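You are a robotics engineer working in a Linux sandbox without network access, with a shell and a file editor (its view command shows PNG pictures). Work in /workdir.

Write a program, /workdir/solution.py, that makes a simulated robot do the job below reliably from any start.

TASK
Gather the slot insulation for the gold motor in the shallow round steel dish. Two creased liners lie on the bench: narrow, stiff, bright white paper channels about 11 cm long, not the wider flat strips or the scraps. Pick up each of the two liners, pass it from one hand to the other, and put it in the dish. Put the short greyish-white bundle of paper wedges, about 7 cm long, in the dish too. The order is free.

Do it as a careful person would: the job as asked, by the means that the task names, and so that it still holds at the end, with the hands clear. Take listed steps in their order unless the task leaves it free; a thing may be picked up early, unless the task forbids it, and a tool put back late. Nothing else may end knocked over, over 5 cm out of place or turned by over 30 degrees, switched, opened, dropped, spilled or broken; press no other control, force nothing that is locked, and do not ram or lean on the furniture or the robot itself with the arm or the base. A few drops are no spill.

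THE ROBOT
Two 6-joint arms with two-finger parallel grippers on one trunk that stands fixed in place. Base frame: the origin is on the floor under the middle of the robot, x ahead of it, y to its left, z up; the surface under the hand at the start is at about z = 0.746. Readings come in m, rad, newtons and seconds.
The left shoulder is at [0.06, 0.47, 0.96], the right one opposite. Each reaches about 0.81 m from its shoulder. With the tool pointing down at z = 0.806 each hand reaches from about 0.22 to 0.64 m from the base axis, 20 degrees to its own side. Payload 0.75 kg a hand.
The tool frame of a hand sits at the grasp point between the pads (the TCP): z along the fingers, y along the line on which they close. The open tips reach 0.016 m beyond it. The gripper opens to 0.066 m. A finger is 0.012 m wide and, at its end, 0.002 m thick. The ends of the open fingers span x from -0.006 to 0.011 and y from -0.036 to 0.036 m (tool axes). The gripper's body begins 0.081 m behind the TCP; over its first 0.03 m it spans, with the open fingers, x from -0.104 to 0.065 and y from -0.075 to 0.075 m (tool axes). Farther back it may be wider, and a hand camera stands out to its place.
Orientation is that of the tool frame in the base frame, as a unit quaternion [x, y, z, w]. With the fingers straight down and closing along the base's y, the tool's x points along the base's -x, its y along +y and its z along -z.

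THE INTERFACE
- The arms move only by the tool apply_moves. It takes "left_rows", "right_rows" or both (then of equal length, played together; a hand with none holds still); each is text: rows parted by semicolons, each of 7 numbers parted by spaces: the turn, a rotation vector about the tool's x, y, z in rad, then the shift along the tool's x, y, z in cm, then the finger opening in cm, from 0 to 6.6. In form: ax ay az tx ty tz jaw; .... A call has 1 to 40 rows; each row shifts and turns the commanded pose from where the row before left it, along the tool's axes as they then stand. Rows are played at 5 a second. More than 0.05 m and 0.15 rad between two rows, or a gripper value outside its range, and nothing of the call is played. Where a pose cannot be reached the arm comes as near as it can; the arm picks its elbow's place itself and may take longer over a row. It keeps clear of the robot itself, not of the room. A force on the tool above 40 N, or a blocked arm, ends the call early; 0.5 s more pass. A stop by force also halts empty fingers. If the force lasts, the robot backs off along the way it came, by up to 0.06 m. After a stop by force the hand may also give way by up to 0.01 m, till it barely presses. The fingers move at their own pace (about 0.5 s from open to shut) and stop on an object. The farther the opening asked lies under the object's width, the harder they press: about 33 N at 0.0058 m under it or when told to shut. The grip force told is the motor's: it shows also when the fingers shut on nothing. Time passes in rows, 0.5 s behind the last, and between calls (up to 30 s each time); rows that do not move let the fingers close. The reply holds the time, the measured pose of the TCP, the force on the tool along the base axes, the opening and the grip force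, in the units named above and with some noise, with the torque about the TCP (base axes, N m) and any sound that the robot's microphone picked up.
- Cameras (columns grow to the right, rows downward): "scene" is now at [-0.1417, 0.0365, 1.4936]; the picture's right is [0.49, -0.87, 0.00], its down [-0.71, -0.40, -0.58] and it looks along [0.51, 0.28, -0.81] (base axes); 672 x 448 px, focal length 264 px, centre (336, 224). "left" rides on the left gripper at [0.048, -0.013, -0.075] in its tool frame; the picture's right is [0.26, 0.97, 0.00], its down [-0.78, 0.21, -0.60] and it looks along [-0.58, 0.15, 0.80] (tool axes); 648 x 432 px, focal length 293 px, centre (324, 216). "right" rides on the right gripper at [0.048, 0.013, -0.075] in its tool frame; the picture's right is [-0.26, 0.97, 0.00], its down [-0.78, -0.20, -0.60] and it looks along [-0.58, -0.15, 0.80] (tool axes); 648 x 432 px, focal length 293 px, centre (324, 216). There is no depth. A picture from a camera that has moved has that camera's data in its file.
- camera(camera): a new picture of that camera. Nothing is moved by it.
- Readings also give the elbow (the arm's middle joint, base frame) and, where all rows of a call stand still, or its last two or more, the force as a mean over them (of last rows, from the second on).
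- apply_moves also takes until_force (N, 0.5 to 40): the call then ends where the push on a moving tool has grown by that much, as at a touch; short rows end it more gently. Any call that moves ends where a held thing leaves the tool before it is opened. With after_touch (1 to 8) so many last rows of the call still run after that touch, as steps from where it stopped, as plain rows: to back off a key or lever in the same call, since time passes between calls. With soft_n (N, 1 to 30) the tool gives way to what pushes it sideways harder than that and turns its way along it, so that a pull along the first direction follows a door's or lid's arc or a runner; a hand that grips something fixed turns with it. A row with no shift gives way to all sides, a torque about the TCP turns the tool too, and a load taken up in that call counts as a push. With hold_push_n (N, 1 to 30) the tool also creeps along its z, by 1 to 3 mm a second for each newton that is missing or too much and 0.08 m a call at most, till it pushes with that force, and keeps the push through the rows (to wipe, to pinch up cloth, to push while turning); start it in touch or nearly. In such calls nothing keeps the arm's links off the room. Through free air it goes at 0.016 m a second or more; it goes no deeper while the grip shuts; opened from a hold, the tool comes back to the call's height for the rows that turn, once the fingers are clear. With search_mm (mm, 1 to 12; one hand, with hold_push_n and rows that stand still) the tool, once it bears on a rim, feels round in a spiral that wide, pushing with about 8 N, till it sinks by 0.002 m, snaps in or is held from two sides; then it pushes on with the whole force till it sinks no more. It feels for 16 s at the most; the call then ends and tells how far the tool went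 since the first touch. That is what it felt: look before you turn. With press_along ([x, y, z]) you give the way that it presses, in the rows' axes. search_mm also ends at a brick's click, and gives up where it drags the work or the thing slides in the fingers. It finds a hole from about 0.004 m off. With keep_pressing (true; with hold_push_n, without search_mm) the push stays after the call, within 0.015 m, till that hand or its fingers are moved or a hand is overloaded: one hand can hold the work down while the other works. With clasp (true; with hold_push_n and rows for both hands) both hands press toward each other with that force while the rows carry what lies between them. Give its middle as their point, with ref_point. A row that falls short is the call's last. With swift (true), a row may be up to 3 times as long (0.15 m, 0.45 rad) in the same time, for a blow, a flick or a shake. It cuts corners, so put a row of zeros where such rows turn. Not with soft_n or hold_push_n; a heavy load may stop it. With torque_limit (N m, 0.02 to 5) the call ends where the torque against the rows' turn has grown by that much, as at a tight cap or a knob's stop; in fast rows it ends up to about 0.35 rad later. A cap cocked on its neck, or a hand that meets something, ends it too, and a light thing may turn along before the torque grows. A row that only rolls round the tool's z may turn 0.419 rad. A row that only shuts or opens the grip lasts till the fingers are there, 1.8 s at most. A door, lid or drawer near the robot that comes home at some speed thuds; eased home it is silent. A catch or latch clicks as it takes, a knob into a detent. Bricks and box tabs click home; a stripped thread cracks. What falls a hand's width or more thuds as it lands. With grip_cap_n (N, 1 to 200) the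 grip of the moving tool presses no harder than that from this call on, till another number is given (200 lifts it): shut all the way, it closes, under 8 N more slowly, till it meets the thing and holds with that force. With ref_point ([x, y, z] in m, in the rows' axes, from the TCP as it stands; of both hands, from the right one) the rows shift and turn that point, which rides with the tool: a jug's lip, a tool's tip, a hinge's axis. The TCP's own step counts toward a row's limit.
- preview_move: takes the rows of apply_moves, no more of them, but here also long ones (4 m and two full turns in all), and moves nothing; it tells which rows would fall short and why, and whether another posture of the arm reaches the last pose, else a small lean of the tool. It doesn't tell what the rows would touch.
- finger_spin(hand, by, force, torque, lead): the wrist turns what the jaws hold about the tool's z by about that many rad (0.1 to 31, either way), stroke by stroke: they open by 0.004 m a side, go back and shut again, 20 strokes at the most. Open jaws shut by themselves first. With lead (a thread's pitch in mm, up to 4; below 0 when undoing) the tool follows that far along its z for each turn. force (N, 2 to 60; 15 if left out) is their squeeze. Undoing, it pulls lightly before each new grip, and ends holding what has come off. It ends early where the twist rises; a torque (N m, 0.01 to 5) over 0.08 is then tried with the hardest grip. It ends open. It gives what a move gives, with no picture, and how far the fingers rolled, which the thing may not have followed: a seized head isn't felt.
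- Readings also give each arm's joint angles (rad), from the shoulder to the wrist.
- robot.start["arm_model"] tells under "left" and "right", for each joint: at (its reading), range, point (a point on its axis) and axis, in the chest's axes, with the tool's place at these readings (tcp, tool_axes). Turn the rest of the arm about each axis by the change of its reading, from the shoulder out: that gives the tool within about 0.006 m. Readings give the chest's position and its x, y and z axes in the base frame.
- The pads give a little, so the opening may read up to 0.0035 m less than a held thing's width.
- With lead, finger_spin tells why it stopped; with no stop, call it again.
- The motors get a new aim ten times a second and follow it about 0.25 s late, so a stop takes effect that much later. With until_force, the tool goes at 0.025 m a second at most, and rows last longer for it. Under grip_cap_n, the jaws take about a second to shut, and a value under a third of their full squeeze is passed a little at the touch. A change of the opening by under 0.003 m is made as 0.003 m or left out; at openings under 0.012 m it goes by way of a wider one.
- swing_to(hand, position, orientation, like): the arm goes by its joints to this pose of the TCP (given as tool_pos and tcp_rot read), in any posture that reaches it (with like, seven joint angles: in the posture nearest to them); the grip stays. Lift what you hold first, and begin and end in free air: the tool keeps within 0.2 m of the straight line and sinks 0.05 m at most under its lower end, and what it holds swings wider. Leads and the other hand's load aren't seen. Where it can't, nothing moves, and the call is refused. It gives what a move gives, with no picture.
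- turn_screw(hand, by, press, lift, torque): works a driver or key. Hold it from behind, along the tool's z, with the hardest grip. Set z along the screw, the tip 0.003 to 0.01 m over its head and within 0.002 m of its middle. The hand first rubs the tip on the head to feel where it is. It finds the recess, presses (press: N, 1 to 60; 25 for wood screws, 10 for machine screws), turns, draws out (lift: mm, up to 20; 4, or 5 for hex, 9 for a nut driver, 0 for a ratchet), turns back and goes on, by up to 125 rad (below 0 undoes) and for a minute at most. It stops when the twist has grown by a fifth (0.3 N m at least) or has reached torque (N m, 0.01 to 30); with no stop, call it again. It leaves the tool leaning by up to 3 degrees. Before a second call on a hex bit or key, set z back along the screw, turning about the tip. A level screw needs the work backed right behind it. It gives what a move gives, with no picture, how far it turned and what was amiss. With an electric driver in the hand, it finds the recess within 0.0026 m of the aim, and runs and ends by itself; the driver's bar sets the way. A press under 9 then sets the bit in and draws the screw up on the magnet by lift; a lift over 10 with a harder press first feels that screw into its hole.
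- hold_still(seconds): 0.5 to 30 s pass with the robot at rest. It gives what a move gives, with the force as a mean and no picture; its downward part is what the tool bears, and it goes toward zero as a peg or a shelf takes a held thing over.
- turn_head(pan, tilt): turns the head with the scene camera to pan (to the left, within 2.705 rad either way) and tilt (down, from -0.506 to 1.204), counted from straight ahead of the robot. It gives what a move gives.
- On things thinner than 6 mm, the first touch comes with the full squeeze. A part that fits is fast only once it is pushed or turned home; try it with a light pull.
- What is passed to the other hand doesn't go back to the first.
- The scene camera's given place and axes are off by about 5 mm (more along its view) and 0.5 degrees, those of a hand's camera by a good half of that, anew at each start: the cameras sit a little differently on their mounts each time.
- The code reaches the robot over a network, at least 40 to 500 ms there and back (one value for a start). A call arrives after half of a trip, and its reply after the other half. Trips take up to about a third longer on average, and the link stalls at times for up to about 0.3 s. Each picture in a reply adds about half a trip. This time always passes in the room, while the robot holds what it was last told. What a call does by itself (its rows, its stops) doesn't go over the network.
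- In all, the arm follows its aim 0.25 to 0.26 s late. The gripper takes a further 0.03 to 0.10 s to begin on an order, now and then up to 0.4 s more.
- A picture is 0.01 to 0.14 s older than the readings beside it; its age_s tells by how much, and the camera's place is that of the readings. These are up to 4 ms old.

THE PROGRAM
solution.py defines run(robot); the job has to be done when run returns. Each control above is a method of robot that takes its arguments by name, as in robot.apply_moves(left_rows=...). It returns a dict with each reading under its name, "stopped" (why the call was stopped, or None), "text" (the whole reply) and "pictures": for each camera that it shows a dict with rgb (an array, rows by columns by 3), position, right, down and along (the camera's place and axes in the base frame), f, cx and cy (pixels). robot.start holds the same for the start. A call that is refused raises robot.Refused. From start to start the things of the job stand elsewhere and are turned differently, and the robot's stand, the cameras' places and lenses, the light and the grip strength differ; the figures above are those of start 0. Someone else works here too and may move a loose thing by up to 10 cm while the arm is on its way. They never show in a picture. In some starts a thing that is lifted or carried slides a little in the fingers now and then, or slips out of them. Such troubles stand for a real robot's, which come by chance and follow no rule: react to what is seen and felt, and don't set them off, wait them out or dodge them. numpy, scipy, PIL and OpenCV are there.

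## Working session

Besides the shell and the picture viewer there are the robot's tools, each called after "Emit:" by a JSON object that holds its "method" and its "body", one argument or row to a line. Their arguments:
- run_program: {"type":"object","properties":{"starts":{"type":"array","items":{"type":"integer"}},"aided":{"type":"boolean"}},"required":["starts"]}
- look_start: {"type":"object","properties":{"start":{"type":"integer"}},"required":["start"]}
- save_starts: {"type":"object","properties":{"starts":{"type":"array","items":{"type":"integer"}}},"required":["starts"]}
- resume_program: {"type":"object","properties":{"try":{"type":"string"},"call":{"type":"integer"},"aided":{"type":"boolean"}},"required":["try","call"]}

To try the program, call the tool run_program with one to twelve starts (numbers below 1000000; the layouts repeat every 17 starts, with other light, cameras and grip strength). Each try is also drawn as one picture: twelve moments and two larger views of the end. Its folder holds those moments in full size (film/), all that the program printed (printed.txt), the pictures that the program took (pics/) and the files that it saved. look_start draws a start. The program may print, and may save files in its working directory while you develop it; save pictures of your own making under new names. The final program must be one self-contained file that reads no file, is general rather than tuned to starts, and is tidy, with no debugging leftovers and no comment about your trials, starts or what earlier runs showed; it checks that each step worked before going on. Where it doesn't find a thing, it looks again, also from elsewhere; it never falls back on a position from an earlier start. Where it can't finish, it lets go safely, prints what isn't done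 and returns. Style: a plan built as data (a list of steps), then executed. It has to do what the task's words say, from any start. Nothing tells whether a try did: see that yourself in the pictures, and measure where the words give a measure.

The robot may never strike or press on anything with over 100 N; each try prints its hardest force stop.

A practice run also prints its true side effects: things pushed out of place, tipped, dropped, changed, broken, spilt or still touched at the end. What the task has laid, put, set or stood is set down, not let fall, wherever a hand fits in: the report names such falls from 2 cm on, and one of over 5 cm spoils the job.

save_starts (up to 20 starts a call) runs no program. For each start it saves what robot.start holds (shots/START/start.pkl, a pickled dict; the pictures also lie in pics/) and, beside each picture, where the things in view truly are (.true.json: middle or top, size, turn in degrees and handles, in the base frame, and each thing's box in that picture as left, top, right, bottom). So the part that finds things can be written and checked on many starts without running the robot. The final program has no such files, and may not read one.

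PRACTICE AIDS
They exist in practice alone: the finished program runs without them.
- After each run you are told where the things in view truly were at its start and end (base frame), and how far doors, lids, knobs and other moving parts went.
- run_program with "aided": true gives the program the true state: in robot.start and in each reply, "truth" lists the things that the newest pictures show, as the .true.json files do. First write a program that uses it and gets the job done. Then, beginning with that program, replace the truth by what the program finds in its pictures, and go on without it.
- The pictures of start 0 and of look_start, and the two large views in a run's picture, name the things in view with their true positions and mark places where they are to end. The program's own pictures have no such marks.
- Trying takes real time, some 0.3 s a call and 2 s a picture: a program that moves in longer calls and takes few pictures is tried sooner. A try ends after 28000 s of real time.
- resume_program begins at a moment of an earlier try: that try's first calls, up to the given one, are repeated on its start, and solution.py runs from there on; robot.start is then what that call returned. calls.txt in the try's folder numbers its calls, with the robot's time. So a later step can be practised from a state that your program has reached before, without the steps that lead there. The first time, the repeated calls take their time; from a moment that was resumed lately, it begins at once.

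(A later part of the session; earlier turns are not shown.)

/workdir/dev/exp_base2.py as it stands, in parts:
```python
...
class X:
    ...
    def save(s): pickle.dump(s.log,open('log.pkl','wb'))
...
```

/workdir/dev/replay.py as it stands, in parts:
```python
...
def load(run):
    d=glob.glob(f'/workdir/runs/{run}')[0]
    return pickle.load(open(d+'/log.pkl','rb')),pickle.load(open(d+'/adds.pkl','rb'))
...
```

Emit:
{"method": "run_program", "body": {
  "starts": [84404,551772,244978,338921,868983,83216,323582,981068,78778,881005,238811,893867]
}}

```text
start 84404: the program ran to its end; ended at 282 s after 144 calls; force stops 0; side effects: none; picture: runs/083_start84404/film.png
truly, at the start (base frame, m): creased slot liner middle [0.439, 0.219, 0.749], turned 49.0 degrees; steel parts dish middle [0.466, 0.038, 0.766], turned 32.0 degrees; creased slot liner middle [0.297, 0.057, 0.749], turned -148.0 degrees; short wedge bundle middle [0.494, -0.118, 0.752], turned 95.0 degrees
truly, at the end (base frame, m): creased slot liner middle [0.478, 0.025, 0.762], turned 130.0 degrees; steel parts dish middle [0.466, 0.038, 0.766], turned 32.0 degrees; creased slot liner middle [0.469, 0.037, 0.768], turned 49.0 degrees; short wedge bundle middle [0.463, 0.034, 0.778], turned 138.0 degrees; flat liner blank middle [0.545, -0.48, 0.746], its own corners [[0.559, -0.423, 0.745], [0.525, -0.425, 0.745], [0.531, -0.537, 0.745], [0.565, -0.535, 0.745]], 100% lying open; flat liner blank middle [0.557, -0.615, 0.746], its own corners [[0.566, -0.557, 0.745], [0.533, -0.562, 0.745], [0.549, -0.673, 0.745], [0.582, -0.668, 0.745]], 100% lying open
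Both liners and the wedge bundle are in the dish.

start 551772: the program ran to its end; ended at 501 s after 241 calls; force stops 0; side effects: none; picture: runs/083_start551772/film.png
truly, at the start (base frame, m): creased slot liner middle [0.677, -0.461, 0.762], turned 168.0 degrees; steel parts dish middle [0.696, -0.673, 0.779], turned -55.0 degrees; creased slot liner middle [0.527, -0.604, 0.762], turned -127.0 degrees; short wedge bundle middle [0.455, -0.772, 0.765], turned 44.0 degrees
truly, at the end (base frame, m): creased slot liner middle [0.695, -0.686, 0.775], turned 80.0 degrees; steel parts dish middle [0.696, -0.673, 0.779], turned -55.0 degrees; creased slot liner middle [0.701, -0.662, 0.775], turned -100.0 degrees; short wedge bundle middle [0.68, -0.666, 0.786], turned 2.0 degrees
Both liners and the wedge bundle are in the dish.

start 244978: the program ran to its end; ended at 338 s after 142 calls; force stops 0; side effects: none; picture: runs/083_start244978/film.png
truly, at the start (base frame, m): creased slot liner middle [0.33, 0.14, 0.757], turned -111.0 degrees; steel parts dish middle [0.558, -0.027, 0.774], turned -106.0 degrees; creased slot liner middle [0.38, 0.046, 0.757], turned 88.0 degrees; short wedge bundle middle [0.501, -0.143, 0.76], turned 86.0 degrees; open varnish can middle [0.638, -0.26, 0.838], turned 106.0 degrees; paper scrap middle [0.667, -0.07, 0.754], turned 86.0 degrees; white wire offcut middle [0.605, -0.378, 0.754], turned 86.0 degrees; red wire offcut middle [0.714, -0.125, 0.755], turned 86.0 degrees; paper offcut middle [0.689, -0.043, 0.753], its own corners [[0.675, -0.036, 0.753], [0.677, -0.052, 0.753], [0.702, -0.05, 0.753], [0.701, -0.034, 0.753]], 100% lying open; flat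 steel bar middle [0.665, -0.365, 0.758], turned 140.0 degrees; flat liner blank middle [0.492, -0.508, 0.753], its own corners [[0.515, -0.454, 0.753], [0.481, -0.451, 0.753], [0.47, -0.562, 0.753], [0.503, -0.566, 0.753]], 100% lying open
truly, at the end (base frame, m): creased slot liner middle [0.568, -0.035, 0.77], turned -48.0 degrees; steel parts dish middle [0.558, -0.027, 0.774], turned -106.0 degrees; creased slot liner middle [0.553, -0.018, 0.77], turned 130.0 degrees; short wedge bundle middle [0.548, -0.037, 0.781], turned 130.0 degrees; flat liner blank middle [0.492, -0.508, 0.753], its own corners [[0.515, -0.454, 0.753], [0.481, -0.451, 0.753], [0.47, -0.562, 0.753], [0.503, -0.566, 0.753]], 100% lying open; flat liner blank middle [0.483, -0.643, 0.753], its own corners [[0.501, -0.587, 0.753], [0.467, -0.587, 0.753], [0.465, -0.699, 0.753], [0.499, -0.699, 0.753]], 100% lying open; wooden tamping stick middle [0.604, -0.513, 0.76], turned 71.0 degrees; white wire offcut middle [0.605, -0.378, 0.754], turned 86.0 degrees
Both liners and the wedge bundle are in the dish.

start 338921: the program ran to its end; ended at 269 s after 136 calls; force stops 0; side effects: none; picture: runs/083_start338921/film.png
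truly, at the start (base frame, m): creased slot liner middle [0.472, 0.174, 0.756], turned -116.0 degrees; steel parts dish middle [0.479, -0.038, 0.773], turned 16.0 degrees; creased slot liner middle [0.309, -0.08, 0.756], turned 60.0 degrees; short wedge bundle middle [0.471, -0.188, 0.759], turned 89.0 degrees; open varnish can middle [0.613, -0.298, 0.837], turned 109.0 degrees; paper scrap middle [0.634, -0.107, 0.753], turned 89.0 degrees; white wire offcut middle [0.586, -0.418, 0.754], turned 89.0 degrees; red wire offcut middle [0.683, -0.16, 0.754], turned 89.0 degrees; paper offcut middle [0.654, -0.079, 0.753], its own corners [[0.64, -0.073, 0.752], [0.642, -0.089, 0.752], [0.667, -0.086, 0.752], [0.665, -0.07, 0.752]], 100% lying open; flat steel bar middle [0.646, -0.402, 0.758], turned 143.0 degrees
truly, at the end (base frame, m): creased slot liner middle [0.49, -0.049, 0.769], turned -50.0 degrees; steel parts dish middle [0.479, -0.038, 0.773], turned 16.0 degrees; creased slot liner middle [0.479, -0.037, 0.775], turned 40.0 degrees; short wedge bundle middle [0.473, -0.041, 0.784], turned 131.0 degrees; flat liner blank middle [0.48, -0.554, 0.753], its own corners [[0.5, -0.499, 0.752], [0.466, -0.497, 0.752], [0.46, -0.609, 0.752], [0.494, -0.611, 0.752]], 100% lying open; white wire offcut middle [0.586, -0.418, 0.754], turned 89.0 degrees; flat liner blank middle [0.477, -0.689, 0.753], its own corners [[0.492, -0.632, 0.752], [0.458, -0.633, 0.752], [0.462, -0.745, 0.752], [0.496, -0.744, 0.752]], 100% lying open; wooden tamping stick middle [0.592, -0.553, 0.759], turned 73.0 degrees; open varnish can middle [0.613, -0.298, 0.837], turned 109.0 degrees
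Both liners and the wedge bundle are in the dish.

start 868983: the program ran to its end; ended at 426 s after 217 calls; force stops 0; side effects: none; picture: runs/083_start868983/film.png
truly, at the start (base frame, m): creased slot liner middle [0.513, -0.665, 0.762], turned 56.0 degrees; steel parts dish middle [0.478, -0.817, 0.779], turned 35.0 degrees; creased slot liner middle [0.366, -0.588, 0.762], turned 177.0 degrees; short wedge bundle middle [0.335, -0.87, 0.765], turned 40.0 degrees
truly, at the end (base frame, m): creased slot liner middle [0.476, -0.827, 0.775], turned 65.0 degrees; steel parts dish middle [0.478, -0.817, 0.779], turned 35.0 degrees; creased slot liner middle [0.482, -0.804, 0.775], turned -115.0 degrees; short wedge bundle middle [0.481, -0.817, 0.787], turned 65.0 degrees
Both liners and the wedge bundle are in the dish.

start 83216: the program ran to its end; ended at 422 s after 212 calls; force stops 0; side effects: none; picture: runs/083_start83216/film.png
truly, at the start (base frame, m): creased slot liner middle [0.542, -0.621, 0.764], turned -65.0 degrees; steel parts dish middle [0.559, -0.808, 0.781], turned -139.0 degrees; creased slot liner middle [0.373, -0.656, 0.764], turned -106.0 degrees; short wedge bundle middle [0.324, -0.879, 0.767], turned 38.0 degrees
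truly, at the end (base frame, m): creased slot liner middle [0.556, -0.817, 0.777], turned -119.0 degrees; steel parts dish middle [0.559, -0.808, 0.781], turned -139.0 degrees; creased slot liner middle [0.566, -0.797, 0.777], turned -119.0 degrees; short wedge bundle middle [0.563, -0.81, 0.788], turned 61.0 degrees
Both liners and the wedge bundle are in the dish.

start 323582: the program ran to its end; ended at 298 s after 163 calls; force stops 0; side effects: none; picture: runs/083_start323582/film.png
truly, at the start (base frame, m): creased slot liner middle [0.34, 0.175, 0.76], turned -5.0 degrees; steel parts dish middle [0.572, 0.054, 0.777], turned 161.0 degrees; creased slot liner middle [0.337, 0.004, 0.76], turned 77.0 degrees; short wedge bundle middle [0.531, -0.12, 0.763], turned 91.0 degrees
truly, at the end (base frame, m): creased slot liner middle [0.571, 0.048, 0.773], turned -120.0 degrees; steel parts dish middle [0.572, 0.054, 0.777], turned 161.0 degrees; creased slot liner middle [0.581, 0.065, 0.773], turned 58.0 degrees; short wedge bundle middle [0.572, 0.026, 0.783], turned 150.0 degrees; flat liner blank middle [0.557, -0.485, 0.757], its own corners [[0.574, -0.429, 0.756], [0.54, -0.429, 0.756], [0.539, -0.541, 0.756], [0.573, -0.541, 0.757]], 100% lying open; flat liner blank middle [0.56, -0.62, 0.757], its own corners [[0.573, -0.563, 0.756], [0.539, -0.565, 0.756], [0.547, -0.677, 0.756], [0.581, -0.674, 0.756]], 100% lying open
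Both liners and the wedge bundle are in the dish.

start 981068: the program ran to its end; ended at 279 s after 141 calls; force stops 0; side effects: none; picture: runs/083_start981068/film.png
truly, at the start (base frame, m): creased slot liner middle [0.391, 0.185, 0.757], turned -120.0 degrees; steel parts dish middle [0.499, 0.003, 0.774], turned -26.0 degrees; creased slot liner middle [0.355, -0.057, 0.757], turned -160.0 degrees; short wedge bundle middle [0.47, -0.162, 0.76], turned 94.0 degrees; open varnish can middle [0.623, -0.257, 0.838], turned 114.0 degrees; paper scrap middle [0.624, -0.065, 0.754], turned 94.0 degrees; paper offcut middle [0.641, -0.035, 0.754], its own corners [[0.627, -0.03, 0.753], [0.631, -0.046, 0.753], [0.656, -0.04, 0.753], [0.652, -0.025, 0.753]], 100% lying open; red wire offcut middle [0.679, -0.113, 0.755], turned 94.0 degrees
truly, at the end (base frame, m): creased slot liner middle [0.509, -0.005, 0.77], turned -48.0 degrees; steel parts dish middle [0.499, 0.003, 0.774], turned -26.0 degrees; creased slot liner middle [0.501, 0.002, 0.776], turned 40.0 degrees; short wedge bundle middle [0.494, 0.002, 0.786], turned 141.0 degrees; flat liner blank middle [0.515, -0.524, 0.754], its own corners [[0.529, -0.468, 0.753], [0.496, -0.469, 0.753], [0.5, -0.581, 0.753], [0.534, -0.58, 0.754]], 100% lying open; flat liner blank middle [0.525, -0.659, 0.754], its own corners [[0.535, -0.601, 0.753], [0.501, -0.606, 0.753], [0.515, -0.717, 0.753], [0.549, -0.712, 0.753]], 100% lying open; wooden tamping stick middle [0.626, -0.513, 0.76], turned 79.0 degrees; white wire offcut middle [0.607, -0.38, 0.755], turned 94.0 degrees; open varnish can middle [0.623, -0.257, 0.838], turned 114.0 degrees
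Both liners and the wedge bundle are in the dish.

start 78778: the program ran to its end; ended at 330 s after 146 calls; force stops 0; side effects: none; picture: runs/083_start78778/film.png
truly, at the start (base frame, m): creased slot liner middle [0.324, 0.257, 0.744], turned 155.0 degrees; steel parts dish middle [0.49, 0.094, 0.761], turned 98.0 degrees; creased slot liner middle [0.257, -0.017, 0.744], turned -5.0 degrees; short wedge bundle middle [0.392, -0.117, 0.747], turned 93.0 degrees; open varnish can middle [0.542, -0.217, 0.825], turned 113.0 degrees; paper scrap middle [0.458, 0.25, 0.741], turned 93.0 degrees; paper scrap middle [0.549, -0.025, 0.741], turned 93.0 degrees; paper offcut middle [0.567, 0.005, 0.741], its own corners [[0.553, 0.01, 0.74], [0.556, -0.006, 0.74], [0.581, -0.001, 0.74], [0.578, 0.015, 0.74]], 100% lying open; red wire offcut middle [0.602, -0.074, 0.742], turned 93.0 degrees; white wire offcut middle [0.524, -0.338, 0.742], turned 93.0 degrees; flat steel bar middle [0.582, -0.318, 0.746], turned 147.0 degrees
truly, at the end (base frame, m): creased slot liner middle [0.488, 0.096, 0.764], turned 145.0 degrees; steel parts dish middle [0.49, 0.094, 0.761], turned 98.0 degrees; creased slot liner middle [0.497, 0.103, 0.757], turned -121.0 degrees; short wedge bundle middle [0.479, 0.078, 0.772], turned 142.0 degrees; flat liner blank middle [0.427, -0.481, 0.741], its own corners [[0.443, -0.425, 0.74], [0.409, -0.425, 0.74], [0.411, -0.537, 0.74], [0.445, -0.537, 0.741]], 100% lying open; flat liner blank middle [0.434, -0.616, 0.741], its own corners [[0.445, -0.558, 0.74], [0.411, -0.562, 0.74], [0.422, -0.673, 0.74], [0.456, -0.67, 0.74]], 100% lying open; wooden tamping stick middle [0.539, -0.472, 0.747], turned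 77.0 degrees; white wire offcut middle [0.524, -0.338, 0.742], turned 93.0 degrees; open varnish can middle [0.542, -0.217, 0.825], turned 113.0 degrees; flux tin lid middle [0.661, -0.575, 0.795], turned -107.0 degrees; flat steel bar middle [0.582, -0.318, 0.746], turned 147.0 degrees
Both liners and the wedge bundle are in the dish.

start 881005: the program ran to its end; ended at 321 s after 145 calls; force stops 0; side effects: none; picture: runs/083_start881005/film.png
truly, at the start (base frame, m): creased slot liner middle [0.353, 0.166, 0.751], turned 133.0 degrees; steel parts dish middle [0.543, 0.04, 0.768], turned 87.0 degrees; creased slot liner middle [0.256, 0.035, 0.751], turned -124.0 degrees; short wedge bundle middle [0.473, -0.116, 0.754], turned 88.0 degrees; paper scrap middle [0.599, 0.437, 0.748], turned 88.0 degrees; open varnish can middle [0.614, -0.228, 0.832], turned 108.0 degrees; paper offcut middle [0.658, -0.009, 0.748], its own corners [[0.644, -0.003, 0.747], [0.646, -0.019, 0.747], [0.671, -0.016, 0.747], [0.669, 0.0, 0.747]], 100% lying open; paper scrap middle [0.637, -0.037, 0.748], turned 88.0 degrees
truly, at the end (base frame, m): creased slot liner middle [0.54, 0.035, 0.77], turned 151.0 degrees; steel parts dish middle [0.543, 0.04, 0.768], turned 87.0 degrees; creased slot liner middle [0.542, 0.043, 0.764], turned 57.0 degrees; short wedge bundle middle [0.539, 0.034, 0.781], turned 142.0 degrees; flat liner blank middle [0.478, -0.481, 0.748], its own corners [[0.498, -0.427, 0.747], [0.465, -0.424, 0.747], [0.457, -0.536, 0.747], [0.491, -0.538, 0.747]], 100% lying open; flat liner blank middle [0.473, -0.616, 0.748], its own corners [[0.489, -0.56, 0.747], [0.455, -0.561, 0.747], [0.457, -0.673, 0.747],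 [0.491, -0.672, 0.747]], 100% lying open; wooden tamping stick middle [0.59, -0.482, 0.754], turned 73.0 degrees; white wire offcut middle [0.586, -0.348, 0.749], turned 88.0 degrees
Both liners and the wedge bundle are in the dish.

start 238811: the program ran to its end; ended at 287 s after 140 calls; force stops 0; side effects: none; picture: runs/083_start238811/film.png
truly, at the start (base frame, m): creased slot liner middle [0.3, 0.048, 0.749], turned 12.0 degrees; steel parts dish middle [0.51, -0.028, 0.766], turned 91.0 degrees; creased slot liner middle [0.279, -0.102, 0.749], turned 163.0 degrees; short wedge bundle middle [0.486, -0.178, 0.752], turned 91.0 degrees; open varnish can middle [0.633, -0.283, 0.83], turned 111.0 degrees; paper scrap middle [0.647, -0.091, 0.746], turned 91.0 degrees; white wire offcut middle [0.61, -0.404, 0.747], turned 91.0 degrees; red wire offcut middle [0.698, -0.142, 0.747], turned 91.0 degrees; paper offcut middle [0.666, -0.063, 0.746], its own corners [[0.652, -0.057, 0.745], [0.654, -0.072, 0.745], [0.679, -0.069, 0.745], [0.677, -0.053, 0.745]], 100% lying open; flat steel bar middle [0.669, -0.386, 0.751], turned 145.0 degrees; flat liner blank middle [0.508, -0.543, 0.746], its own corners [[0.526, -0.487, 0.745], [0.492, -0.486, 0.745], [0.49, -0.598, 0.745], [0.524, -0.599, 0.746]], 100% lying open
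truly, at the end (base frame, m): creased slot liner middle [0.519, -0.036, 0.762], turned 131.0 degrees; steel parts dish middle [0.51, -0.027, 0.766], turned 91.0 degrees; creased slot liner middle [0.503, -0.017, 0.762], turned -49.0 degrees; short wedge bundle middle [0.505, -0.031, 0.774], turned 131.0 degrees; flat liner blank middle [0.508, -0.543, 0.746], its own corners [[0.526, -0.487, 0.745], [0.492, -0.486, 0.745], [0.49, -0.598, 0.745], [0.524, -0.599, 0.746]], 100% lying open; flat liner blank middle [0.51, -0.678, 0.746], its own corners [[0.523, -0.621, 0.745], [0.489, -0.623, 0.745], [0.496, -0.735, 0.745], [0.53, -0.732, 0.745]], 100% lying open; white wire offcut middle [0.61, -0.404, 0.747], turned 91.0 degrees; wooden tamping stick middle [0.62, -0.538, 0.752], turned 75.0 degrees; open varnish can middle [0.633, -0.283, 0.83], turned 111.0 degrees
Both liners and the wedge bundle are in the dish.

start 893867: the program ran to its end; ended at 389 s after 185 calls; force stops 0; side effects: none; picture: runs/083_start893867/film.png
truly, at the start (base frame, m): creased slot liner middle [0.341, 0.164, 0.76], turned -52.0 degrees; steel parts dish middle [0.622, 0.145, 0.777], turned 163.0 degrees; creased slot liner middle [0.436, -0.031, 0.76], turned -15.0 degrees; short wedge bundle middle [0.53, -0.108, 0.763], turned 93.0 degrees; open varnish can middle [0.679, -0.208, 0.841], turned 113.0 degrees
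truly, at the end (base frame, m): creased slot liner middle [0.619, 0.134, 0.773], turned -110.0 degrees; steel parts dish middle [0.622, 0.145, 0.777], turned 163.0 degrees; creased slot liner middle [0.627, 0.158, 0.773], turned -110.0 degrees; short wedge bundle middle [0.628, 0.155, 0.785], turned 180.0 degrees; flat liner blank middle [0.563, -0.472, 0.757], its own corners [[0.58, -0.416, 0.756], [0.546, -0.416, 0.756], [0.547, -0.528, 0.756], [0.581, -0.527, 0.757]], 100% lying open; flat liner blank middle [0.569, -0.607, 0.757], its own corners [[0.581, -0.549, 0.756], [0.547, -0.552, 0.756], [0.558, -0.664, 0.756], [0.591, -0.661, 0.756]], 100% lying open
Both liners and the wedge bundle are in the dish.
```

```bash
cd /workdir && ls runs/083_start84404/film; python3 - <<'E'
import glob,json,numpy as np
from PIL import Image,ImageDraw
D={84404:(0.466,0.038,0.766),551772:(0.696,-0.673,0.779),244978:(0.558,-0.027,0.774),338921:(0.479,-0.038,0.773),868983:(0.478,-0.817,0.779),83216:(0.559,-0.808,0.781),323582:(0.572,0.054,0.777),981068:(0.499,0.003,0.774),78778:(0.49,0.094,0.761),881005:(0.543,0.04,0.768),238811:(0.51,-0.027,0.766),893867:(0.622,0.145,0.777)}
im=Image.new('RGB',(4*300,3*260))
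for i,(s,p) in enumerate(D.items()):
    f=sorted(glob.glob(f'runs/083_start{s}/pics/*_scene.png'))[-1]; j=json.load(open(f[:-3]+'json'))
    if i==0: print(j.keys())
    d=np.array(p)-j['position']; z=d@j['along']; u=j['cx']+j['f']*(d@j['right'])/z; v=j['cy']+j['f']*(d@j['down'])/z
    a=Image.open(f).convert('RGB').crop((int(u-45),int(v-39),int(u+45),int(v+39))).resize((300,260),Image.LANCZOS)
    ImageDraw.Draw(a).text((3,3),str(s),fill=(255,255,0)); im.paste(a,(300*(i%4),260*(i//4)))
im.save('pics/v.png')
E
```

```text
00_0s.png
01_21s.png
02_39s.png
03_63s.png
04_79s.png
05_99s.png
06_129s.png
07_152s.png
08_188s.png
09_222s.png
10_262s.png
11_282s.png
dict_keys(['position', 'right', 'down', 'along', 'f', 'cx', 'cy', 'age_s'])
```

View /workdir/pics/v.png

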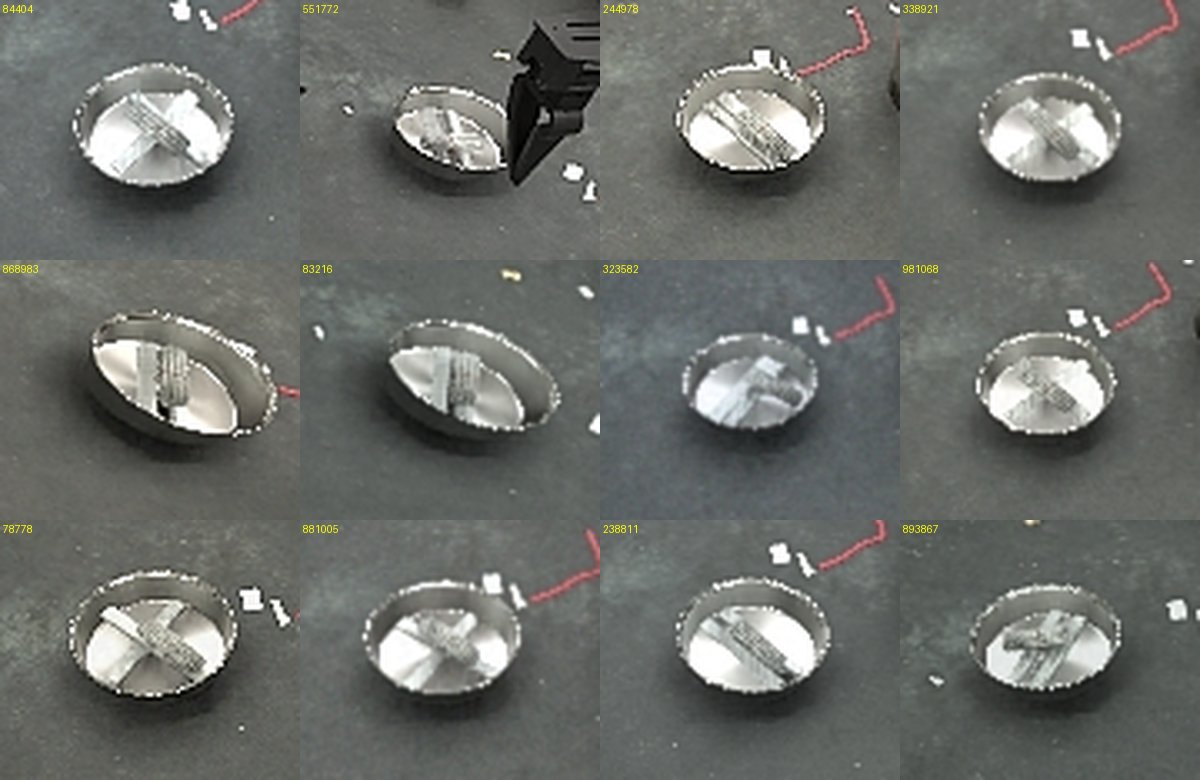

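View /workdir/runs/083_start551772/film.png

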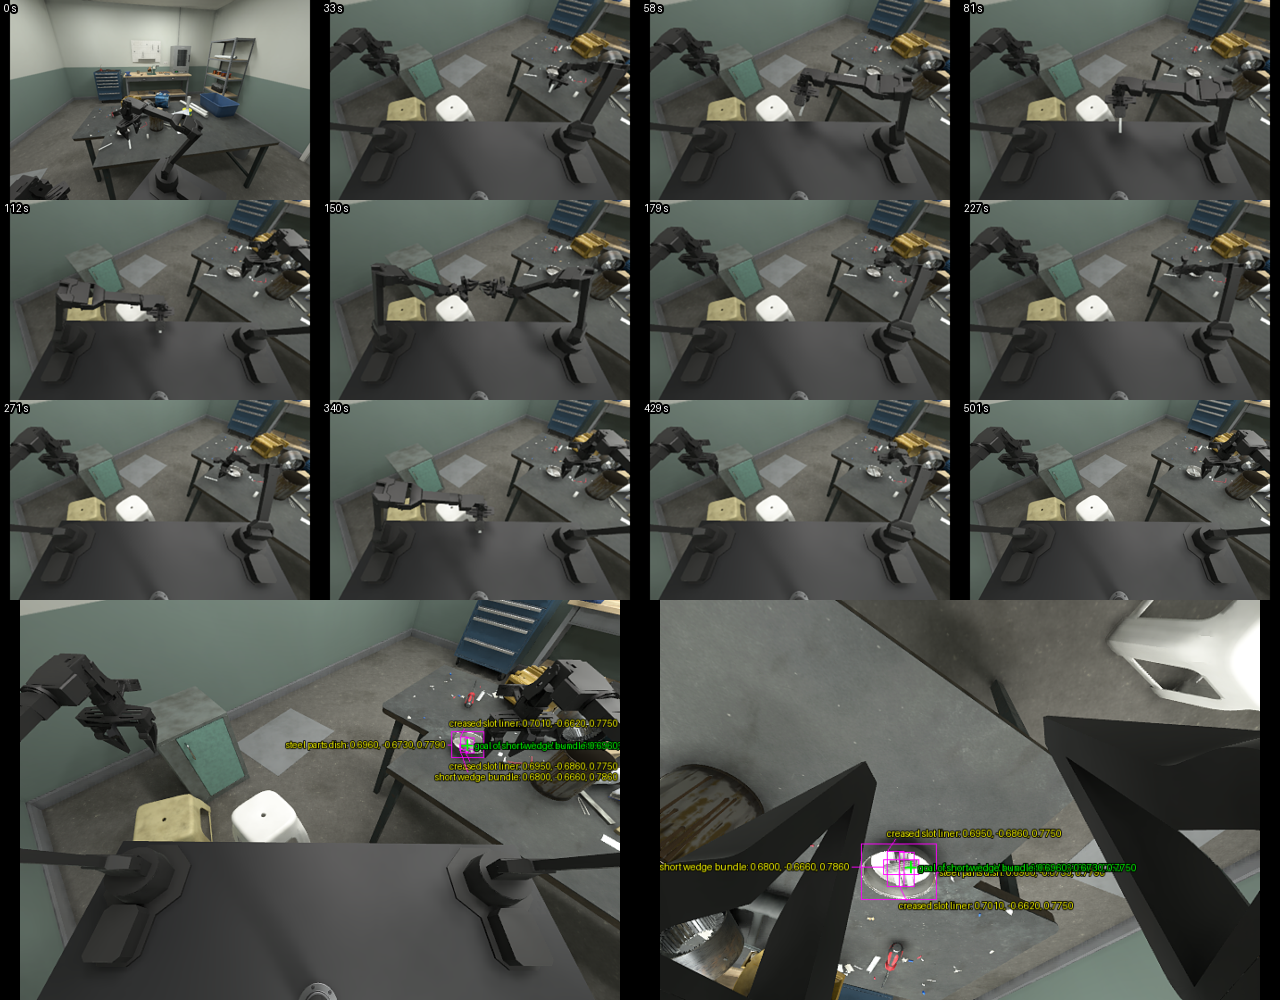

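Emit:
{"method": "run_program", "body": {
  "starts": [958768,185752,351327,377032,973331,903923,230626,132119,931126,237221,396651,686937]
}}

```text
start 958768: the program ran to its end; ended at 412 s after 208 calls; force stops 0; side effects: none; picture: runs/084_start958768/film.png
truly, at the start (base frame, m): creased slot liner middle [0.396, 0.18, 0.76], turned -52.0 degrees; steel parts dish middle [0.577, 0.087, 0.777], turned 102.0 degrees; creased slot liner middle [0.376, -0.127, 0.76], turned 63.0 degrees; short wedge bundle middle [0.477, -0.143, 0.763], turned 90.0 degrees; open varnish can middle [0.621, -0.25, 0.841], turned 110.0 degrees; paper scrap middle [0.638, -0.058, 0.757], turned 90.0 degrees; paper offcut middle [0.657, -0.03, 0.756], its own corners [[0.644, -0.024, 0.756], [0.646, -0.04, 0.756], [0.671, -0.036, 0.756], [0.669, -0.02, 0.756]], 100% lying open; red wire offcut middle [0.689, -0.11, 0.758], turned 90.0 degrees; white wire offcut middle [0.596, -0.37, 0.758], turned 90.0 degrees
truly, at the end (base frame, m): creased slot liner middle [0.572, 0.075, 0.773], turned 59.0 degrees; steel parts dish middle [0.577, 0.087, 0.777], turned 102.0 degrees; creased slot liner middle [0.584, 0.096, 0.773], turned 59.0 degrees; short wedge bundle middle [0.57, 0.079, 0.784], turned -176.0 degrees; flat liner blank middle [0.493, -0.508, 0.757], its own corners [[0.512, -0.452, 0.756], [0.478, -0.451, 0.756], [0.474, -0.563, 0.756], [0.508, -0.564, 0.756]], 100% lying open; flat liner blank middle [0.492, -0.643, 0.757], its own corners [[0.507, -0.586, 0.756], [0.473, -0.588, 0.756], [0.478, -0.699, 0.756], [0.512, -0.698, 0.756]], 100% lying open; wooden tamping stick middle [0.605, -0.505, 0.763], turned 74.0 degrees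; white wire offcut middle [0.596, -0.37, 0.758], turned 90.0 degrees; open varnish can middle [0.621, -0.25, 0.841], turned 110.0 degrees
Both liners and the wedge bundle are in the dish.

start 185752: the program ran to its end; ended at 288 s after 142 calls; force stops 0; side effects: none; picture: runs/084_start185752/film.png
truly, at the start (base frame, m): creased slot liner middle [0.402, 0.172, 0.748], turned -133.0 degrees; steel parts dish middle [0.571, -0.04, 0.765], turned 60.0 degrees; creased slot liner middle [0.391, -0.024, 0.748], turned -110.0 degrees; short wedge bundle middle [0.423, -0.22, 0.751], turned 84.0 degrees; paper scrap middle [0.591, 0.321, 0.745], turned 84.0 degrees
truly, at the end (base frame, m): creased slot liner middle [0.579, -0.051, 0.761], turned -60.0 degrees; steel parts dish middle [0.571, -0.04, 0.765], turned 60.0 degrees; creased slot liner middle [0.567, -0.029, 0.761], turned -61.0 degrees; short wedge bundle middle [0.561, -0.051, 0.773], turned 128.0 degrees; flat liner blank middle [0.399, -0.585, 0.745], its own corners [[0.424, -0.532, 0.744], [0.391, -0.527, 0.744], [0.374, -0.638, 0.744], [0.408, -0.643, 0.744]], 100% lying open; open varnish can middle [0.555, -0.343, 0.829], turned 104.0 degrees; white wire offcut middle [0.517, -0.46, 0.745], turned 84.0 degrees; wooden tamping stick middle [0.511, -0.595, 0.751], turned 68.0 degrees; flat steel bar middle [0.578, -0.449, 0.749], turned 137.0 degrees; flat liner blank middle [0.384, -0.719, 0.745], its own corners [[0.405, -0.664, 0.744], [0.371, -0.662, 0.744], [0.364, -0.774, 0.744], [0.398, -0.776, 0.744]], 100% lying open
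Both liners and the wedge bundle are in the dish.

start 351327: the program ran to its end; ended at 309 s after 145 calls; force stops 0; side effects: none; picture: runs/084_start351327/film.png
truly, at the start (base frame, m): creased slot liner middle [0.477, 0.166, 0.753], turned -109.0 degrees; steel parts dish middle [0.573, 0.019, 0.77], turned -137.0 degrees; creased slot liner middle [0.325, 0.091, 0.753], turned 178.0 degrees; short wedge bundle middle [0.419, -0.113, 0.756], turned 50.0 degrees; open varnish can middle [0.46, -0.288, 0.834], turned 70.0 degrees; white wire offcut middle [0.364, -0.364, 0.751], turned 50.0 degrees; paper scrap middle [0.597, -0.153, 0.75], turned 50.0 degrees; red wire offcut middle [0.602, -0.225, 0.751], turned 50.0 degrees; flat steel bar middle [0.42, -0.39, 0.755], turned 104.0 degrees; paper offcut middle [0.63, -0.143, 0.75], its own corners [[0.623, -0.13, 0.749], [0.615, -0.143, 0.749], [0.636, -0.157, 0.749], [0.645, -0.143, 0.749]], 100% lying open; flat liner blank middle [0.196, -0.403, 0.75], its own corners [[0.246, -0.373, 0.749], [0.221, -0.35, 0.749], [0.146, -0.433, 0.749], [0.171, -0.455, 0.75]], 100% lying open; wooden tamping stick middle [0.283, -0.473, 0.756], turned 34.0 degrees; cotton tape bobbin middle [0.504, -0.479, 0.785], turned 9.0 degrees
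truly, at the end (base frame, m): creased slot liner middle [0.572, 0.019, 0.772], turned -50.0 degrees; steel parts dish middle [0.573, 0.019, 0.77], turned -137.0 degrees; creased slot liner middle [0.579, 0.025, 0.766], turned 50.0 degrees; short wedge bundle middle [0.565, 0.023, 0.782], turned 53.0 degrees; spiral notebook middle [0.374, -0.616, 0.808], turned 122.0 degrees; flux tin lid middle [0.303, -0.631, 0.804], turned -150.0 degrees; wooden tamping stick middle [0.283, -0.473, 0.756], turned 34.0 degrees; cotton tape bobbin middle [0.504, -0.479, 0.785], turned 9.0 degrees; open varnish can middle [0.46, -0.288, 0.834], turned 70.0 degrees; flat steel bar middle [0.42, -0.39, 0.755], turned 104.0 degrees; white wire offcut middle [0.364, -0.364, 0.751], turned 50.0 degrees; solder flux tin middle [0.303, -0.631, 0.778], turned -150.0 degrees; flat liner blank middle [0.196, -0.403, 0.75], its own corners [[0.246, -0.373, 0.749], [0.221, -0.35, 0.749], [0.146, -0.433, 0.749], [0.171, -0.455, 0.75]], 100% lying open; polyester film roll middle [0.343, -0.77, 0.879], turned 50.0 degrees; wooden block middle [0.619, -0.516, 0.794], turned 103.0 degrees; binding tape offcut middle [0.557, -0.591, 0.75], its own corners [[0.526, -0.58, 0.75], [0.526, -0.59, 0.75], [0.588, -0.601, 0.75], [0.588, -0.591, 0.75]], 100% lying open
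Both liners and the wedge bundle are in the dish.

start 377032: the program ran to its end; ended at 306 s after 142 calls; force stops 0; side effects: none; picture: runs/084_start377032/film.png
truly, at the start (base frame, m): creased slot liner middle [0.345, 0.023, 0.746], turned 68.0 degrees; steel parts dish middle [0.53, -0.017, 0.763], turned -19.0 degrees; creased slot liner middle [0.351, -0.044, 0.746], turned 90.0 degrees; short wedge bundle middle [0.518, -0.273, 0.749], turned 87.0 degrees
truly, at the end (base frame, m): creased slot liner middle [0.541, -0.028, 0.759], turned 130.0 degrees; steel parts dish middle [0.53, -0.017, 0.763], turned -19.0 degrees; creased slot liner middle [0.531, -0.02, 0.765], turned 41.0 degrees; short wedge bundle middle [0.544, -0.005, 0.774], turned 119.0 degrees; flat liner blank middle [0.516, -0.638, 0.742], its own corners [[0.538, -0.584, 0.742], [0.504, -0.581, 0.742], [0.494, -0.692, 0.742], [0.528, -0.695, 0.742]], 100% lying open; open varnish can middle [0.657, -0.387, 0.827], turned 107.0 degrees; white wire offcut middle [0.626, -0.506, 0.743], turned 87.0 degrees
Both liners and the wedge bundle are in the dish.

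start 973331: the program ran to its end; ended at 259 s after 134 calls; force stops 0; side effects: none; picture: runs/084_start973331/film.png
truly, at the start (base frame, m): creased slot liner middle [0.407, 0.206, 0.759], turned -151.0 degrees; steel parts dish middle [0.482, 0.043, 0.776], turned 169.0 degrees; creased slot liner middle [0.335, 0.02, 0.759], turned -174.0 degrees; short wedge bundle middle [0.45, -0.131, 0.762], turned 96.0 degrees; paper scrap middle [0.498, 0.24, 0.756], turned 96.0 degrees; paper scrap middle [0.502, 0.434, 0.756], turned 96.0 degrees; paper offcut middle [0.619, 0.0, 0.755], its own corners [[0.604, 0.004, 0.755], [0.608, -0.011, 0.755], [0.633, -0.005, 0.755], [0.629, 0.01, 0.755]], 100% lying open; open varnish can middle [0.605, -0.223, 0.84], turned 116.0 degrees; paper scrap middle [0.602, -0.03, 0.756], turned 96.0 degrees; crumpled paper scrap middle [0.764, 0.179, 0.757], turned 116.0 degrees
truly, at the end (base frame, m): creased slot liner middle [0.483, 0.037, 0.778], turned -46.0 degrees; steel parts dish middle [0.483, 0.043, 0.776], turned 169.0 degrees; creased slot liner middle [0.492, 0.049, 0.772], turned 47.0 degrees; short wedge bundle middle [0.478, 0.037, 0.788], turned 133.0 degrees; flat liner blank middle [0.502, -0.492, 0.756], its own corners [[0.516, -0.435, 0.755], [0.482, -0.437, 0.755], [0.489, -0.549, 0.755], [0.523, -0.547, 0.755]], 100% lying open; flat liner blank middle [0.516, -0.626, 0.756], its own corners [[0.524, -0.569, 0.755], [0.49, -0.574, 0.755], [0.507, -0.684, 0.755], [0.541, -0.679, 0.755]], 100% lying open; wooden tamping stick middle [0.614, -0.478, 0.762], turned 80.0 degrees; white wire offcut middle [0.592, -0.345, 0.756], turned 96.0 degrees
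Both liners and the wedge bundle are in the dish.

start 903923: the program ran to its end; ended at 312 s after 146 calls; force stops 0; side effects: none; picture: runs/084_start903923/film.png
truly, at the start (base frame, m): creased slot liner middle [0.489, 0.224, 0.763], turned 49.0 degrees; steel parts dish middle [0.516, 0.042, 0.78], turned 32.0 degrees; creased slot liner middle [0.346, 0.062, 0.763], turned -148.0 degrees; short wedge bundle middle [0.544, -0.114, 0.766], turned 95.0 degrees; paper scrap middle [0.598, 0.45, 0.76], turned 95.0 degrees; open varnish can middle [0.698, -0.207, 0.844], turned 115.0 degrees
truly, at the end (base frame, m): creased slot liner middle [0.517, 0.042, 0.782], turned 141.0 degrees; steel parts dish middle [0.516, 0.042, 0.78], turned 32.0 degrees; creased slot liner middle [0.524, 0.051, 0.776], turned 59.0 degrees; short wedge bundle middle [0.504, 0.025, 0.79], turned 140.0 degrees; flat liner blank middle [0.595, -0.476, 0.759], its own corners [[0.608, -0.419, 0.759], [0.574, -0.421, 0.759], [0.581, -0.533, 0.759], [0.615, -0.531, 0.759]], 100% lying open; flat liner blank middle [0.607, -0.61, 0.759], its own corners [[0.616, -0.552, 0.759], [0.582, -0.557, 0.759], [0.599, -0.668, 0.759], [0.632, -0.663, 0.759]], 100% lying open
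Both liners and the wedge bundle are in the dish.

start 230626: the program ran to its end; ended at 303 s after 138 calls; force stops 0; side effects: none; picture: runs/084_start230626/film.png
truly, at the start (base frame, m): creased slot liner middle [0.241, 0.123, 0.752], turned -5.0 degrees; steel parts dish middle [0.473, 0.001, 0.769], turned 161.0 degrees; creased slot liner middle [0.238, -0.048, 0.752], turned 77.0 degrees; short wedge bundle middle [0.432, -0.173, 0.755], turned 91.0 degrees; open varnish can middle [0.58, -0.276, 0.833], turned 111.0 degrees; white wire offcut middle [0.558, -0.397, 0.75], turned 91.0 degrees; red wire offcut middle [0.643, -0.135, 0.75], turned 91.0 degrees; flat steel bar middle [0.617, -0.378, 0.754], turned 145.0 degrees
truly, at the end (base frame, m): creased slot liner middle [0.472, 0.001, 0.772], turned 143.0 degrees; steel parts dish middle [0.473, 0.001, 0.769], turned 161.0 degrees; creased slot liner middle [0.48, 0.01, 0.765], turned -130.0 degrees; short wedge bundle middle [0.468, -0.006, 0.782], turned 143.0 degrees; flat liner blank middle [0.458, -0.537, 0.749], its own corners [[0.476, -0.481, 0.748], [0.442, -0.481, 0.748], [0.44, -0.593, 0.748], [0.474, -0.593, 0.749]], 100% lying open; wooden tamping stick middle [0.57, -0.532, 0.755], turned 76.0 degrees; flat liner blank middle [0.461, -0.672, 0.749], its own corners [[0.474, -0.615, 0.748], [0.44, -0.618, 0.748], [0.448, -0.729, 0.748], [0.482, -0.727, 0.748]], 100% lying open; white wire offcut middle [0.558, -0.397, 0.75], turned 91.0 degrees; open varnish can middle [0.58, -0.276, 0.833], turned 111.0 degrees; flat steel bar middle [0.617, -0.378, 0.754], turned 145.0 degrees
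Both liners and the wedge bundle are in the dish.

start 132119: the program ran to its end; ended at 275 s after 139 calls; force stops 0; side effects: none; picture: runs/084_start132119/film.png
truly, at the start (base frame, m): creased slot liner middle [0.3, 0.048, 0.753], turned 12.0 degrees; steel parts dish middle [0.51, -0.028, 0.77], turned 91.0 degrees; creased slot liner middle [0.279, -0.102, 0.753], turned 163.0 degrees; short wedge bundle middle [0.486, -0.178, 0.756], turned 91.0 degrees; open varnish can middle [0.633, -0.283, 0.834], turned 111.0 degrees; white wire offcut middle [0.61, -0.404, 0.75], turned 91.0 degrees; flat steel bar middle [0.669, -0.386, 0.754], turned 145.0 degrees; flat liner blank middle [0.508, -0.543, 0.75], its own corners [[0.526, -0.487, 0.749], [0.492, -0.486, 0.749], [0.49, -0.598, 0.749], [0.524, -0.599, 0.749]], 100% lying open; red wire offcut middle [0.698, -0.142, 0.751], turned 91.0 degrees; paper offcut middle [0.666, -0.063, 0.749], its own corners [[0.652, -0.057, 0.749], [0.654, -0.072, 0.749], [0.679, -0.069, 0.749], [0.677, -0.053, 0.749]], 100% lying open; wooden tamping stick middle [0.62, -0.538, 0.756], turned 75.0 degrees
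truly, at the end (base frame, m): creased slot liner middle [0.518, -0.035, 0.766], turned 130.0 degrees; steel parts dish middle [0.51, -0.027, 0.77], turned 91.0 degrees; creased slot liner middle [0.504, -0.018, 0.766], turned -50.0 degrees; short wedge bundle middle [0.513, -0.026, 0.777], turned 129.0 degrees; flat liner blank middle [0.508, -0.543, 0.75], its own corners [[0.526, -0.487, 0.749], [0.492, -0.486, 0.749], [0.49, -0.598, 0.749], [0.524, -0.599, 0.749]], 100% lying open; flat liner blank middle [0.51, -0.678, 0.75], its own corners [[0.523, -0.621, 0.749], [0.489, -0.623, 0.749], [0.496, -0.735, 0.749], [0.53, -0.732, 0.749]], 100% lying open; white wire offcut middle [0.61, -0.404, 0.75], turned 91.0 degrees; wooden tamping stick middle [0.62, -0.538, 0.756], turned 75.0 degrees; open varnish can middle [0.633, -0.283, 0.834], turned 111.0 degrees
Both liners and the wedge bundle are in the dish.

start 931126: the program ran to its end; ended at 387 s after 191 calls; force stops 0; side effects: none; picture: runs/084_start931126/film.png
truly, at the start (base frame, m): creased slot liner middle [0.396, 0.18, 0.756], turned -52.0 degrees; steel parts dish middle [0.577, 0.087, 0.773], turned 102.0 degrees; creased slot liner middle [0.376, -0.127, 0.756], turned 63.0 degrees; short wedge bundle middle [0.477, -0.143, 0.759], turned 90.0 degrees; open varnish can middle [0.621, -0.25, 0.837], turned 110.0 degrees
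truly, at the end (base frame, m): creased slot liner middle [0.573, 0.078, 0.769], turned -120.0 degrees; steel parts dish middle [0.577, 0.087, 0.773], turned 102.0 degrees; creased slot liner middle [0.585, 0.096, 0.769], turned 58.0 degrees; short wedge bundle middle [0.582, 0.082, 0.781], turned -130.0 degrees; flat liner blank middle [0.493, -0.508, 0.753], its own corners [[0.512, -0.452, 0.752], [0.478, -0.451, 0.752], [0.474, -0.563, 0.752], [0.508, -0.564, 0.753]], 100% lying open; flat liner blank middle [0.492, -0.643, 0.753], its own corners [[0.507, -0.586, 0.752], [0.473, -0.588, 0.752], [0.478, -0.699, 0.752], [0.512, -0.698, 0.752]], 100% lying open; wooden tamping stick middle [0.605, -0.505, 0.759], turned 74.0 degrees; white wire offcut middle [0.596, -0.37, 0.754], turned 90.0 degrees; open varnish can middle [0.621, -0.25, 0.837], turned 110.0 degrees
Setback in hand_over: the right arm fell short
Both liners and the wedge bundle are in the dish.

start 237221: the program ran to its end; ended at 389 s after 187 calls; force stops 0; side effects: none; picture: runs/084_start237221/film.png
truly, at the start (base frame, m): creased slot liner middle [0.357, 0.262, 0.752], turned -147.0 degrees; steel parts dish middle [0.52, 0.126, 0.769], turned -10.0 degrees; creased slot liner middle [0.352, 0.055, 0.752], turned -82.0 degrees; short wedge bundle middle [0.42, -0.114, 0.755], turned 89.0 degrees; paper scrap middle [0.512, 0.248, 0.75], turned 89.0 degrees; open varnish can middle [0.563, -0.224, 0.834], turned 109.0 degrees; paper scrap middle [0.583, -0.033, 0.749], turned 89.0 degrees; paper offcut middle [0.603, -0.005, 0.749], its own corners [[0.589, 0.001, 0.749], [0.591, -0.014, 0.749], [0.617, -0.012, 0.749], [0.615, 0.004, 0.749]],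 100% lying open; red wire offcut middle [0.633, -0.086, 0.75], turned 89.0 degrees; white wire offcut middle [0.536, -0.344, 0.75], turned 89.0 degrees; flat steel bar middle [0.595, -0.328, 0.754], turned 143.0 degrees
truly, at the end (base frame, m): creased slot liner middle [0.517, 0.125, 0.772], turned -45.0 degrees; steel parts dish middle [0.522, 0.124, 0.769], turned -13.0 degrees; creased slot liner middle [0.528, 0.136, 0.765], turned -114.0 degrees; short wedge bundle middle [0.516, 0.088, 0.776], turned -115.0 degrees; flat liner blank middle [0.429, -0.48, 0.749], its own corners [[0.45, -0.425, 0.749], [0.416, -0.423, 0.749], [0.409, -0.535, 0.749], [0.443, -0.536, 0.749]], 100% lying open; flat liner blank middle [0.427, -0.615, 0.749], its own corners [[0.442, -0.558, 0.749], [0.408, -0.559, 0.749], [0.411, -0.671, 0.749], [0.445, -0.67, 0.749]], 100% lying open; wooden tamping stick middle [0.542, -0.479, 0.755], turned 73.0 degrees; white wire offcut middle [0.536, -0.344, 0.75], turned 89.0 degrees; open varnish can middle [0.563, -0.224, 0.834], turned 109.0 degrees; flux tin lid middle [0.657, -0.59, 0.803], turned -111.0 degrees; flat steel bar middle [0.595, -0.328, 0.754], turned 143.0 degrees
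Both liners and the wedge bundle are in the dish.

start 396651: the program ran to its end; ended at 396 s after 211 calls; force stops 0; side effects: none; picture: runs/084_start396651/film.png
truly, at the start (base frame, m): creased slot liner middle [0.291, 0.162, 0.747], turned -52.0 degrees; steel parts dish middle [0.572, 0.142, 0.765], turned 163.0 degrees; creased slot liner middle [0.386, -0.033, 0.747], turned -15.0 degrees; short wedge bundle middle [0.48, -0.11, 0.751], turned 93.0 degrees; open varnish can middle [0.63, -0.21, 0.829], turned 113.0 degrees; paper scrap middle [0.637, -0.018, 0.744], turned 93.0 degrees; paper offcut middle [0.655, 0.011, 0.744], its own corners [[0.641, 0.017, 0.744], [0.644, 0.001, 0.744], [0.669, 0.006, 0.744], [0.666, 0.021, 0.744]], 100% lying open; red wire offcut middle [0.69, -0.068, 0.745], turned 93.0 degrees
truly, at the end (base frame, m): creased slot liner middle [0.569, 0.13, 0.761], turned -111.0 degrees; steel parts dish middle [0.572, 0.142, 0.765], turned 163.0 degrees; creased slot liner middle [0.575, 0.152, 0.761], turned -109.0 degrees; short wedge bundle middle [0.575, 0.151, 0.772], turned -136.0 degrees; flat liner blank middle [0.513, -0.474, 0.744], its own corners [[0.53, -0.418, 0.744], [0.496, -0.418, 0.744], [0.497, -0.53, 0.744], [0.531, -0.53, 0.744]], 100% lying open; flat liner blank middle [0.519, -0.609, 0.744], its own corners [[0.531, -0.551, 0.744], [0.497, -0.555, 0.744], [0.508, -0.666, 0.744], [0.542, -0.663, 0.744]], 100% lying open; wooden tamping stick middle [0.625, -0.466, 0.751], turned 77.0 degrees
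Both liners and the wedge bundle are in the dish.

start 686937: the program ran to its end; ended at 339 s after 156 calls; force stops 0; side effects: none; picture: runs/084_start686937/film.png
truly, at the start (base frame, m): creased slot liner middle [0.387, 0.096, 0.756], turned -20.0 degrees; steel parts dish middle [0.531, -0.024, 0.773], turned -94.0 degrees; creased slot liner middle [0.292, -0.048, 0.756], turned -61.0 degrees; short wedge bundle middle [0.415, -0.241, 0.759], turned 83.0 degrees; paper scrap middle [0.541, 0.111, 0.753], turned 83.0 degrees; open varnish can middle [0.547, -0.364, 0.837], turned 103.0 degrees; paper scrap middle [0.585, -0.175, 0.753], turned 83.0 degrees; red wire offcut middle [0.629, -0.233, 0.754], turned 83.0 degrees; paper scrap middle [0.586, 0.3, 0.753], turned 83.0 degrees; paper offcut middle [0.608, -0.149, 0.752], its own corners [[0.595, -0.142, 0.752], [0.595, -0.158, 0.752], [0.621, -0.157, 0.752], [0.62, -0.141, 0.752]], 100% lying open; white wire offcut middle [0.508, -0.481, 0.753], turned 83.0 degrees; flat steel bar middle [0.569, -0.47, 0.757], turned 137.0 degrees
truly, at the end (base frame, m): creased slot liner middle [0.541, -0.031, 0.769], turned 131.0 degrees; steel parts dish middle [0.531, -0.024, 0.773], turned -94.0 degrees; creased slot liner middle [0.533, -0.025, 0.776], turned 41.0 degrees; short wedge bundle middle [0.524, -0.026, 0.785], turned 132.0 degrees; open varnish can middle [0.547, -0.364, 0.837], turned 103.0 degrees; flat liner blank middle [0.39, -0.605, 0.753], its own corners [[0.415, -0.552, 0.752], [0.381, -0.547, 0.752], [0.365, -0.658, 0.752], [0.398, -0.663, 0.752]], 100% lying open; white wire offcut middle [0.508, -0.481, 0.753], turned 83.0 degrees; wooden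 tamping stick middle [0.501, -0.615, 0.759], turned 68.0 degrees; flat steel bar middle [0.569, -0.47, 0.757], turned 137.0 degrees; flat liner blank middle [0.374, -0.739, 0.753], its own corners [[0.395, -0.684, 0.752], [0.361, -0.682, 0.752], [0.353, -0.794, 0.752], [0.387, -0.796, 0.752]], 100% lying open
Setback in hand_over: the left arm fell short
Both liners and the wedge bundle are in the dish.
```

```bash
cd /workdir && python3 - <<'E'
import glob,json,numpy as np
from PIL import Image,ImageDraw
D={958768:(0.577,0.087,0.777),185752:(0.571,-0.04,0.765),351327:(0.573,0.019,0.77),377032:(0.53,-0.017,0.763),973331:(0.483,0.043,0.776),903923:(0.516,0.042,0.78),230626:(0.473,0.001,0.769),132119:(0.51,-0.027,0.77),931126:(0.577,0.087,0.773),237221:(0.522,0.124,0.769),396651:(0.572,0.142,0.765),686937:(0.531,-0.024,0.773)}
im=Image.new('RGB',(4*300,3*260))
for i,(s,p) in enumerate(D.items()):
    f=sorted(glob.glob(f'runs/084_start{s}/pics/*_scene.png'))[-1]; j=json.load(open(f[:-3]+'json'))
    d=np.array(p)-j['position']; z=d@j['along']; u=j['cx']+j['f']*(d@j['right'])/z; v=j['cy']+j['f']*(d@j['down'])/z
    a=Image.open(f).convert('RGB').crop((int(u-45),int(v-39),int(u+45),int(v+39))).resize((300,260),Image.LANCZOS)
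    ImageDraw.Draw(a).text((3,3),str(s),fill=(255,255,0)); im.paste(a,(300*(i%4),260*(i//4)))
im.save('pics/v.png')
E
for s in 931126 686937; do echo == $s; grep -B9 -A8 hold_still runs/084_start$s/calls.txt | cut -c1-160; done; cmp solution.py bak/solution_final_083.py && echo same
```

```text
== 931126
30 76.8 s apply_moves
31 78.0 s apply_moves
32 78.2 s camera
33 80.4 s apply_moves
34 81.6 s apply_moves
35 83.5 s apply_moves
36 85.1 s apply_moves
37 87.0 s apply_moves
38 91.6 s apply_moves
39 93.3 s hold_still
40 94.3 s apply_moves
41 95.9 s apply_moves
42 96.8 s swing_to
43 101.5 s apply_moves
44 102.3 s swing_to
45 103.2 s swing_to
46 104.3 s turn_head
47 104.4 s camera
== 686937
66 152.4 s apply_moves
67 153.8 s apply_moves
68 155.2 s apply_moves
69 156.6 s apply_moves
70 156.9 s camera
71 159.7 s apply_moves
72 162.3 s apply_moves
73 170.3 s apply_moves
74 175.0 s apply_moves
75 176.8 s hold_still
76 178.0 s apply_moves
77 179.0 s swing_to
78 184.0 s apply_moves
79 185.0 s swing_to
80 186.0 s swing_to
81 187.3 s turn_head
82 187.5 s camera
83 194.5 s apply_moves
same
```

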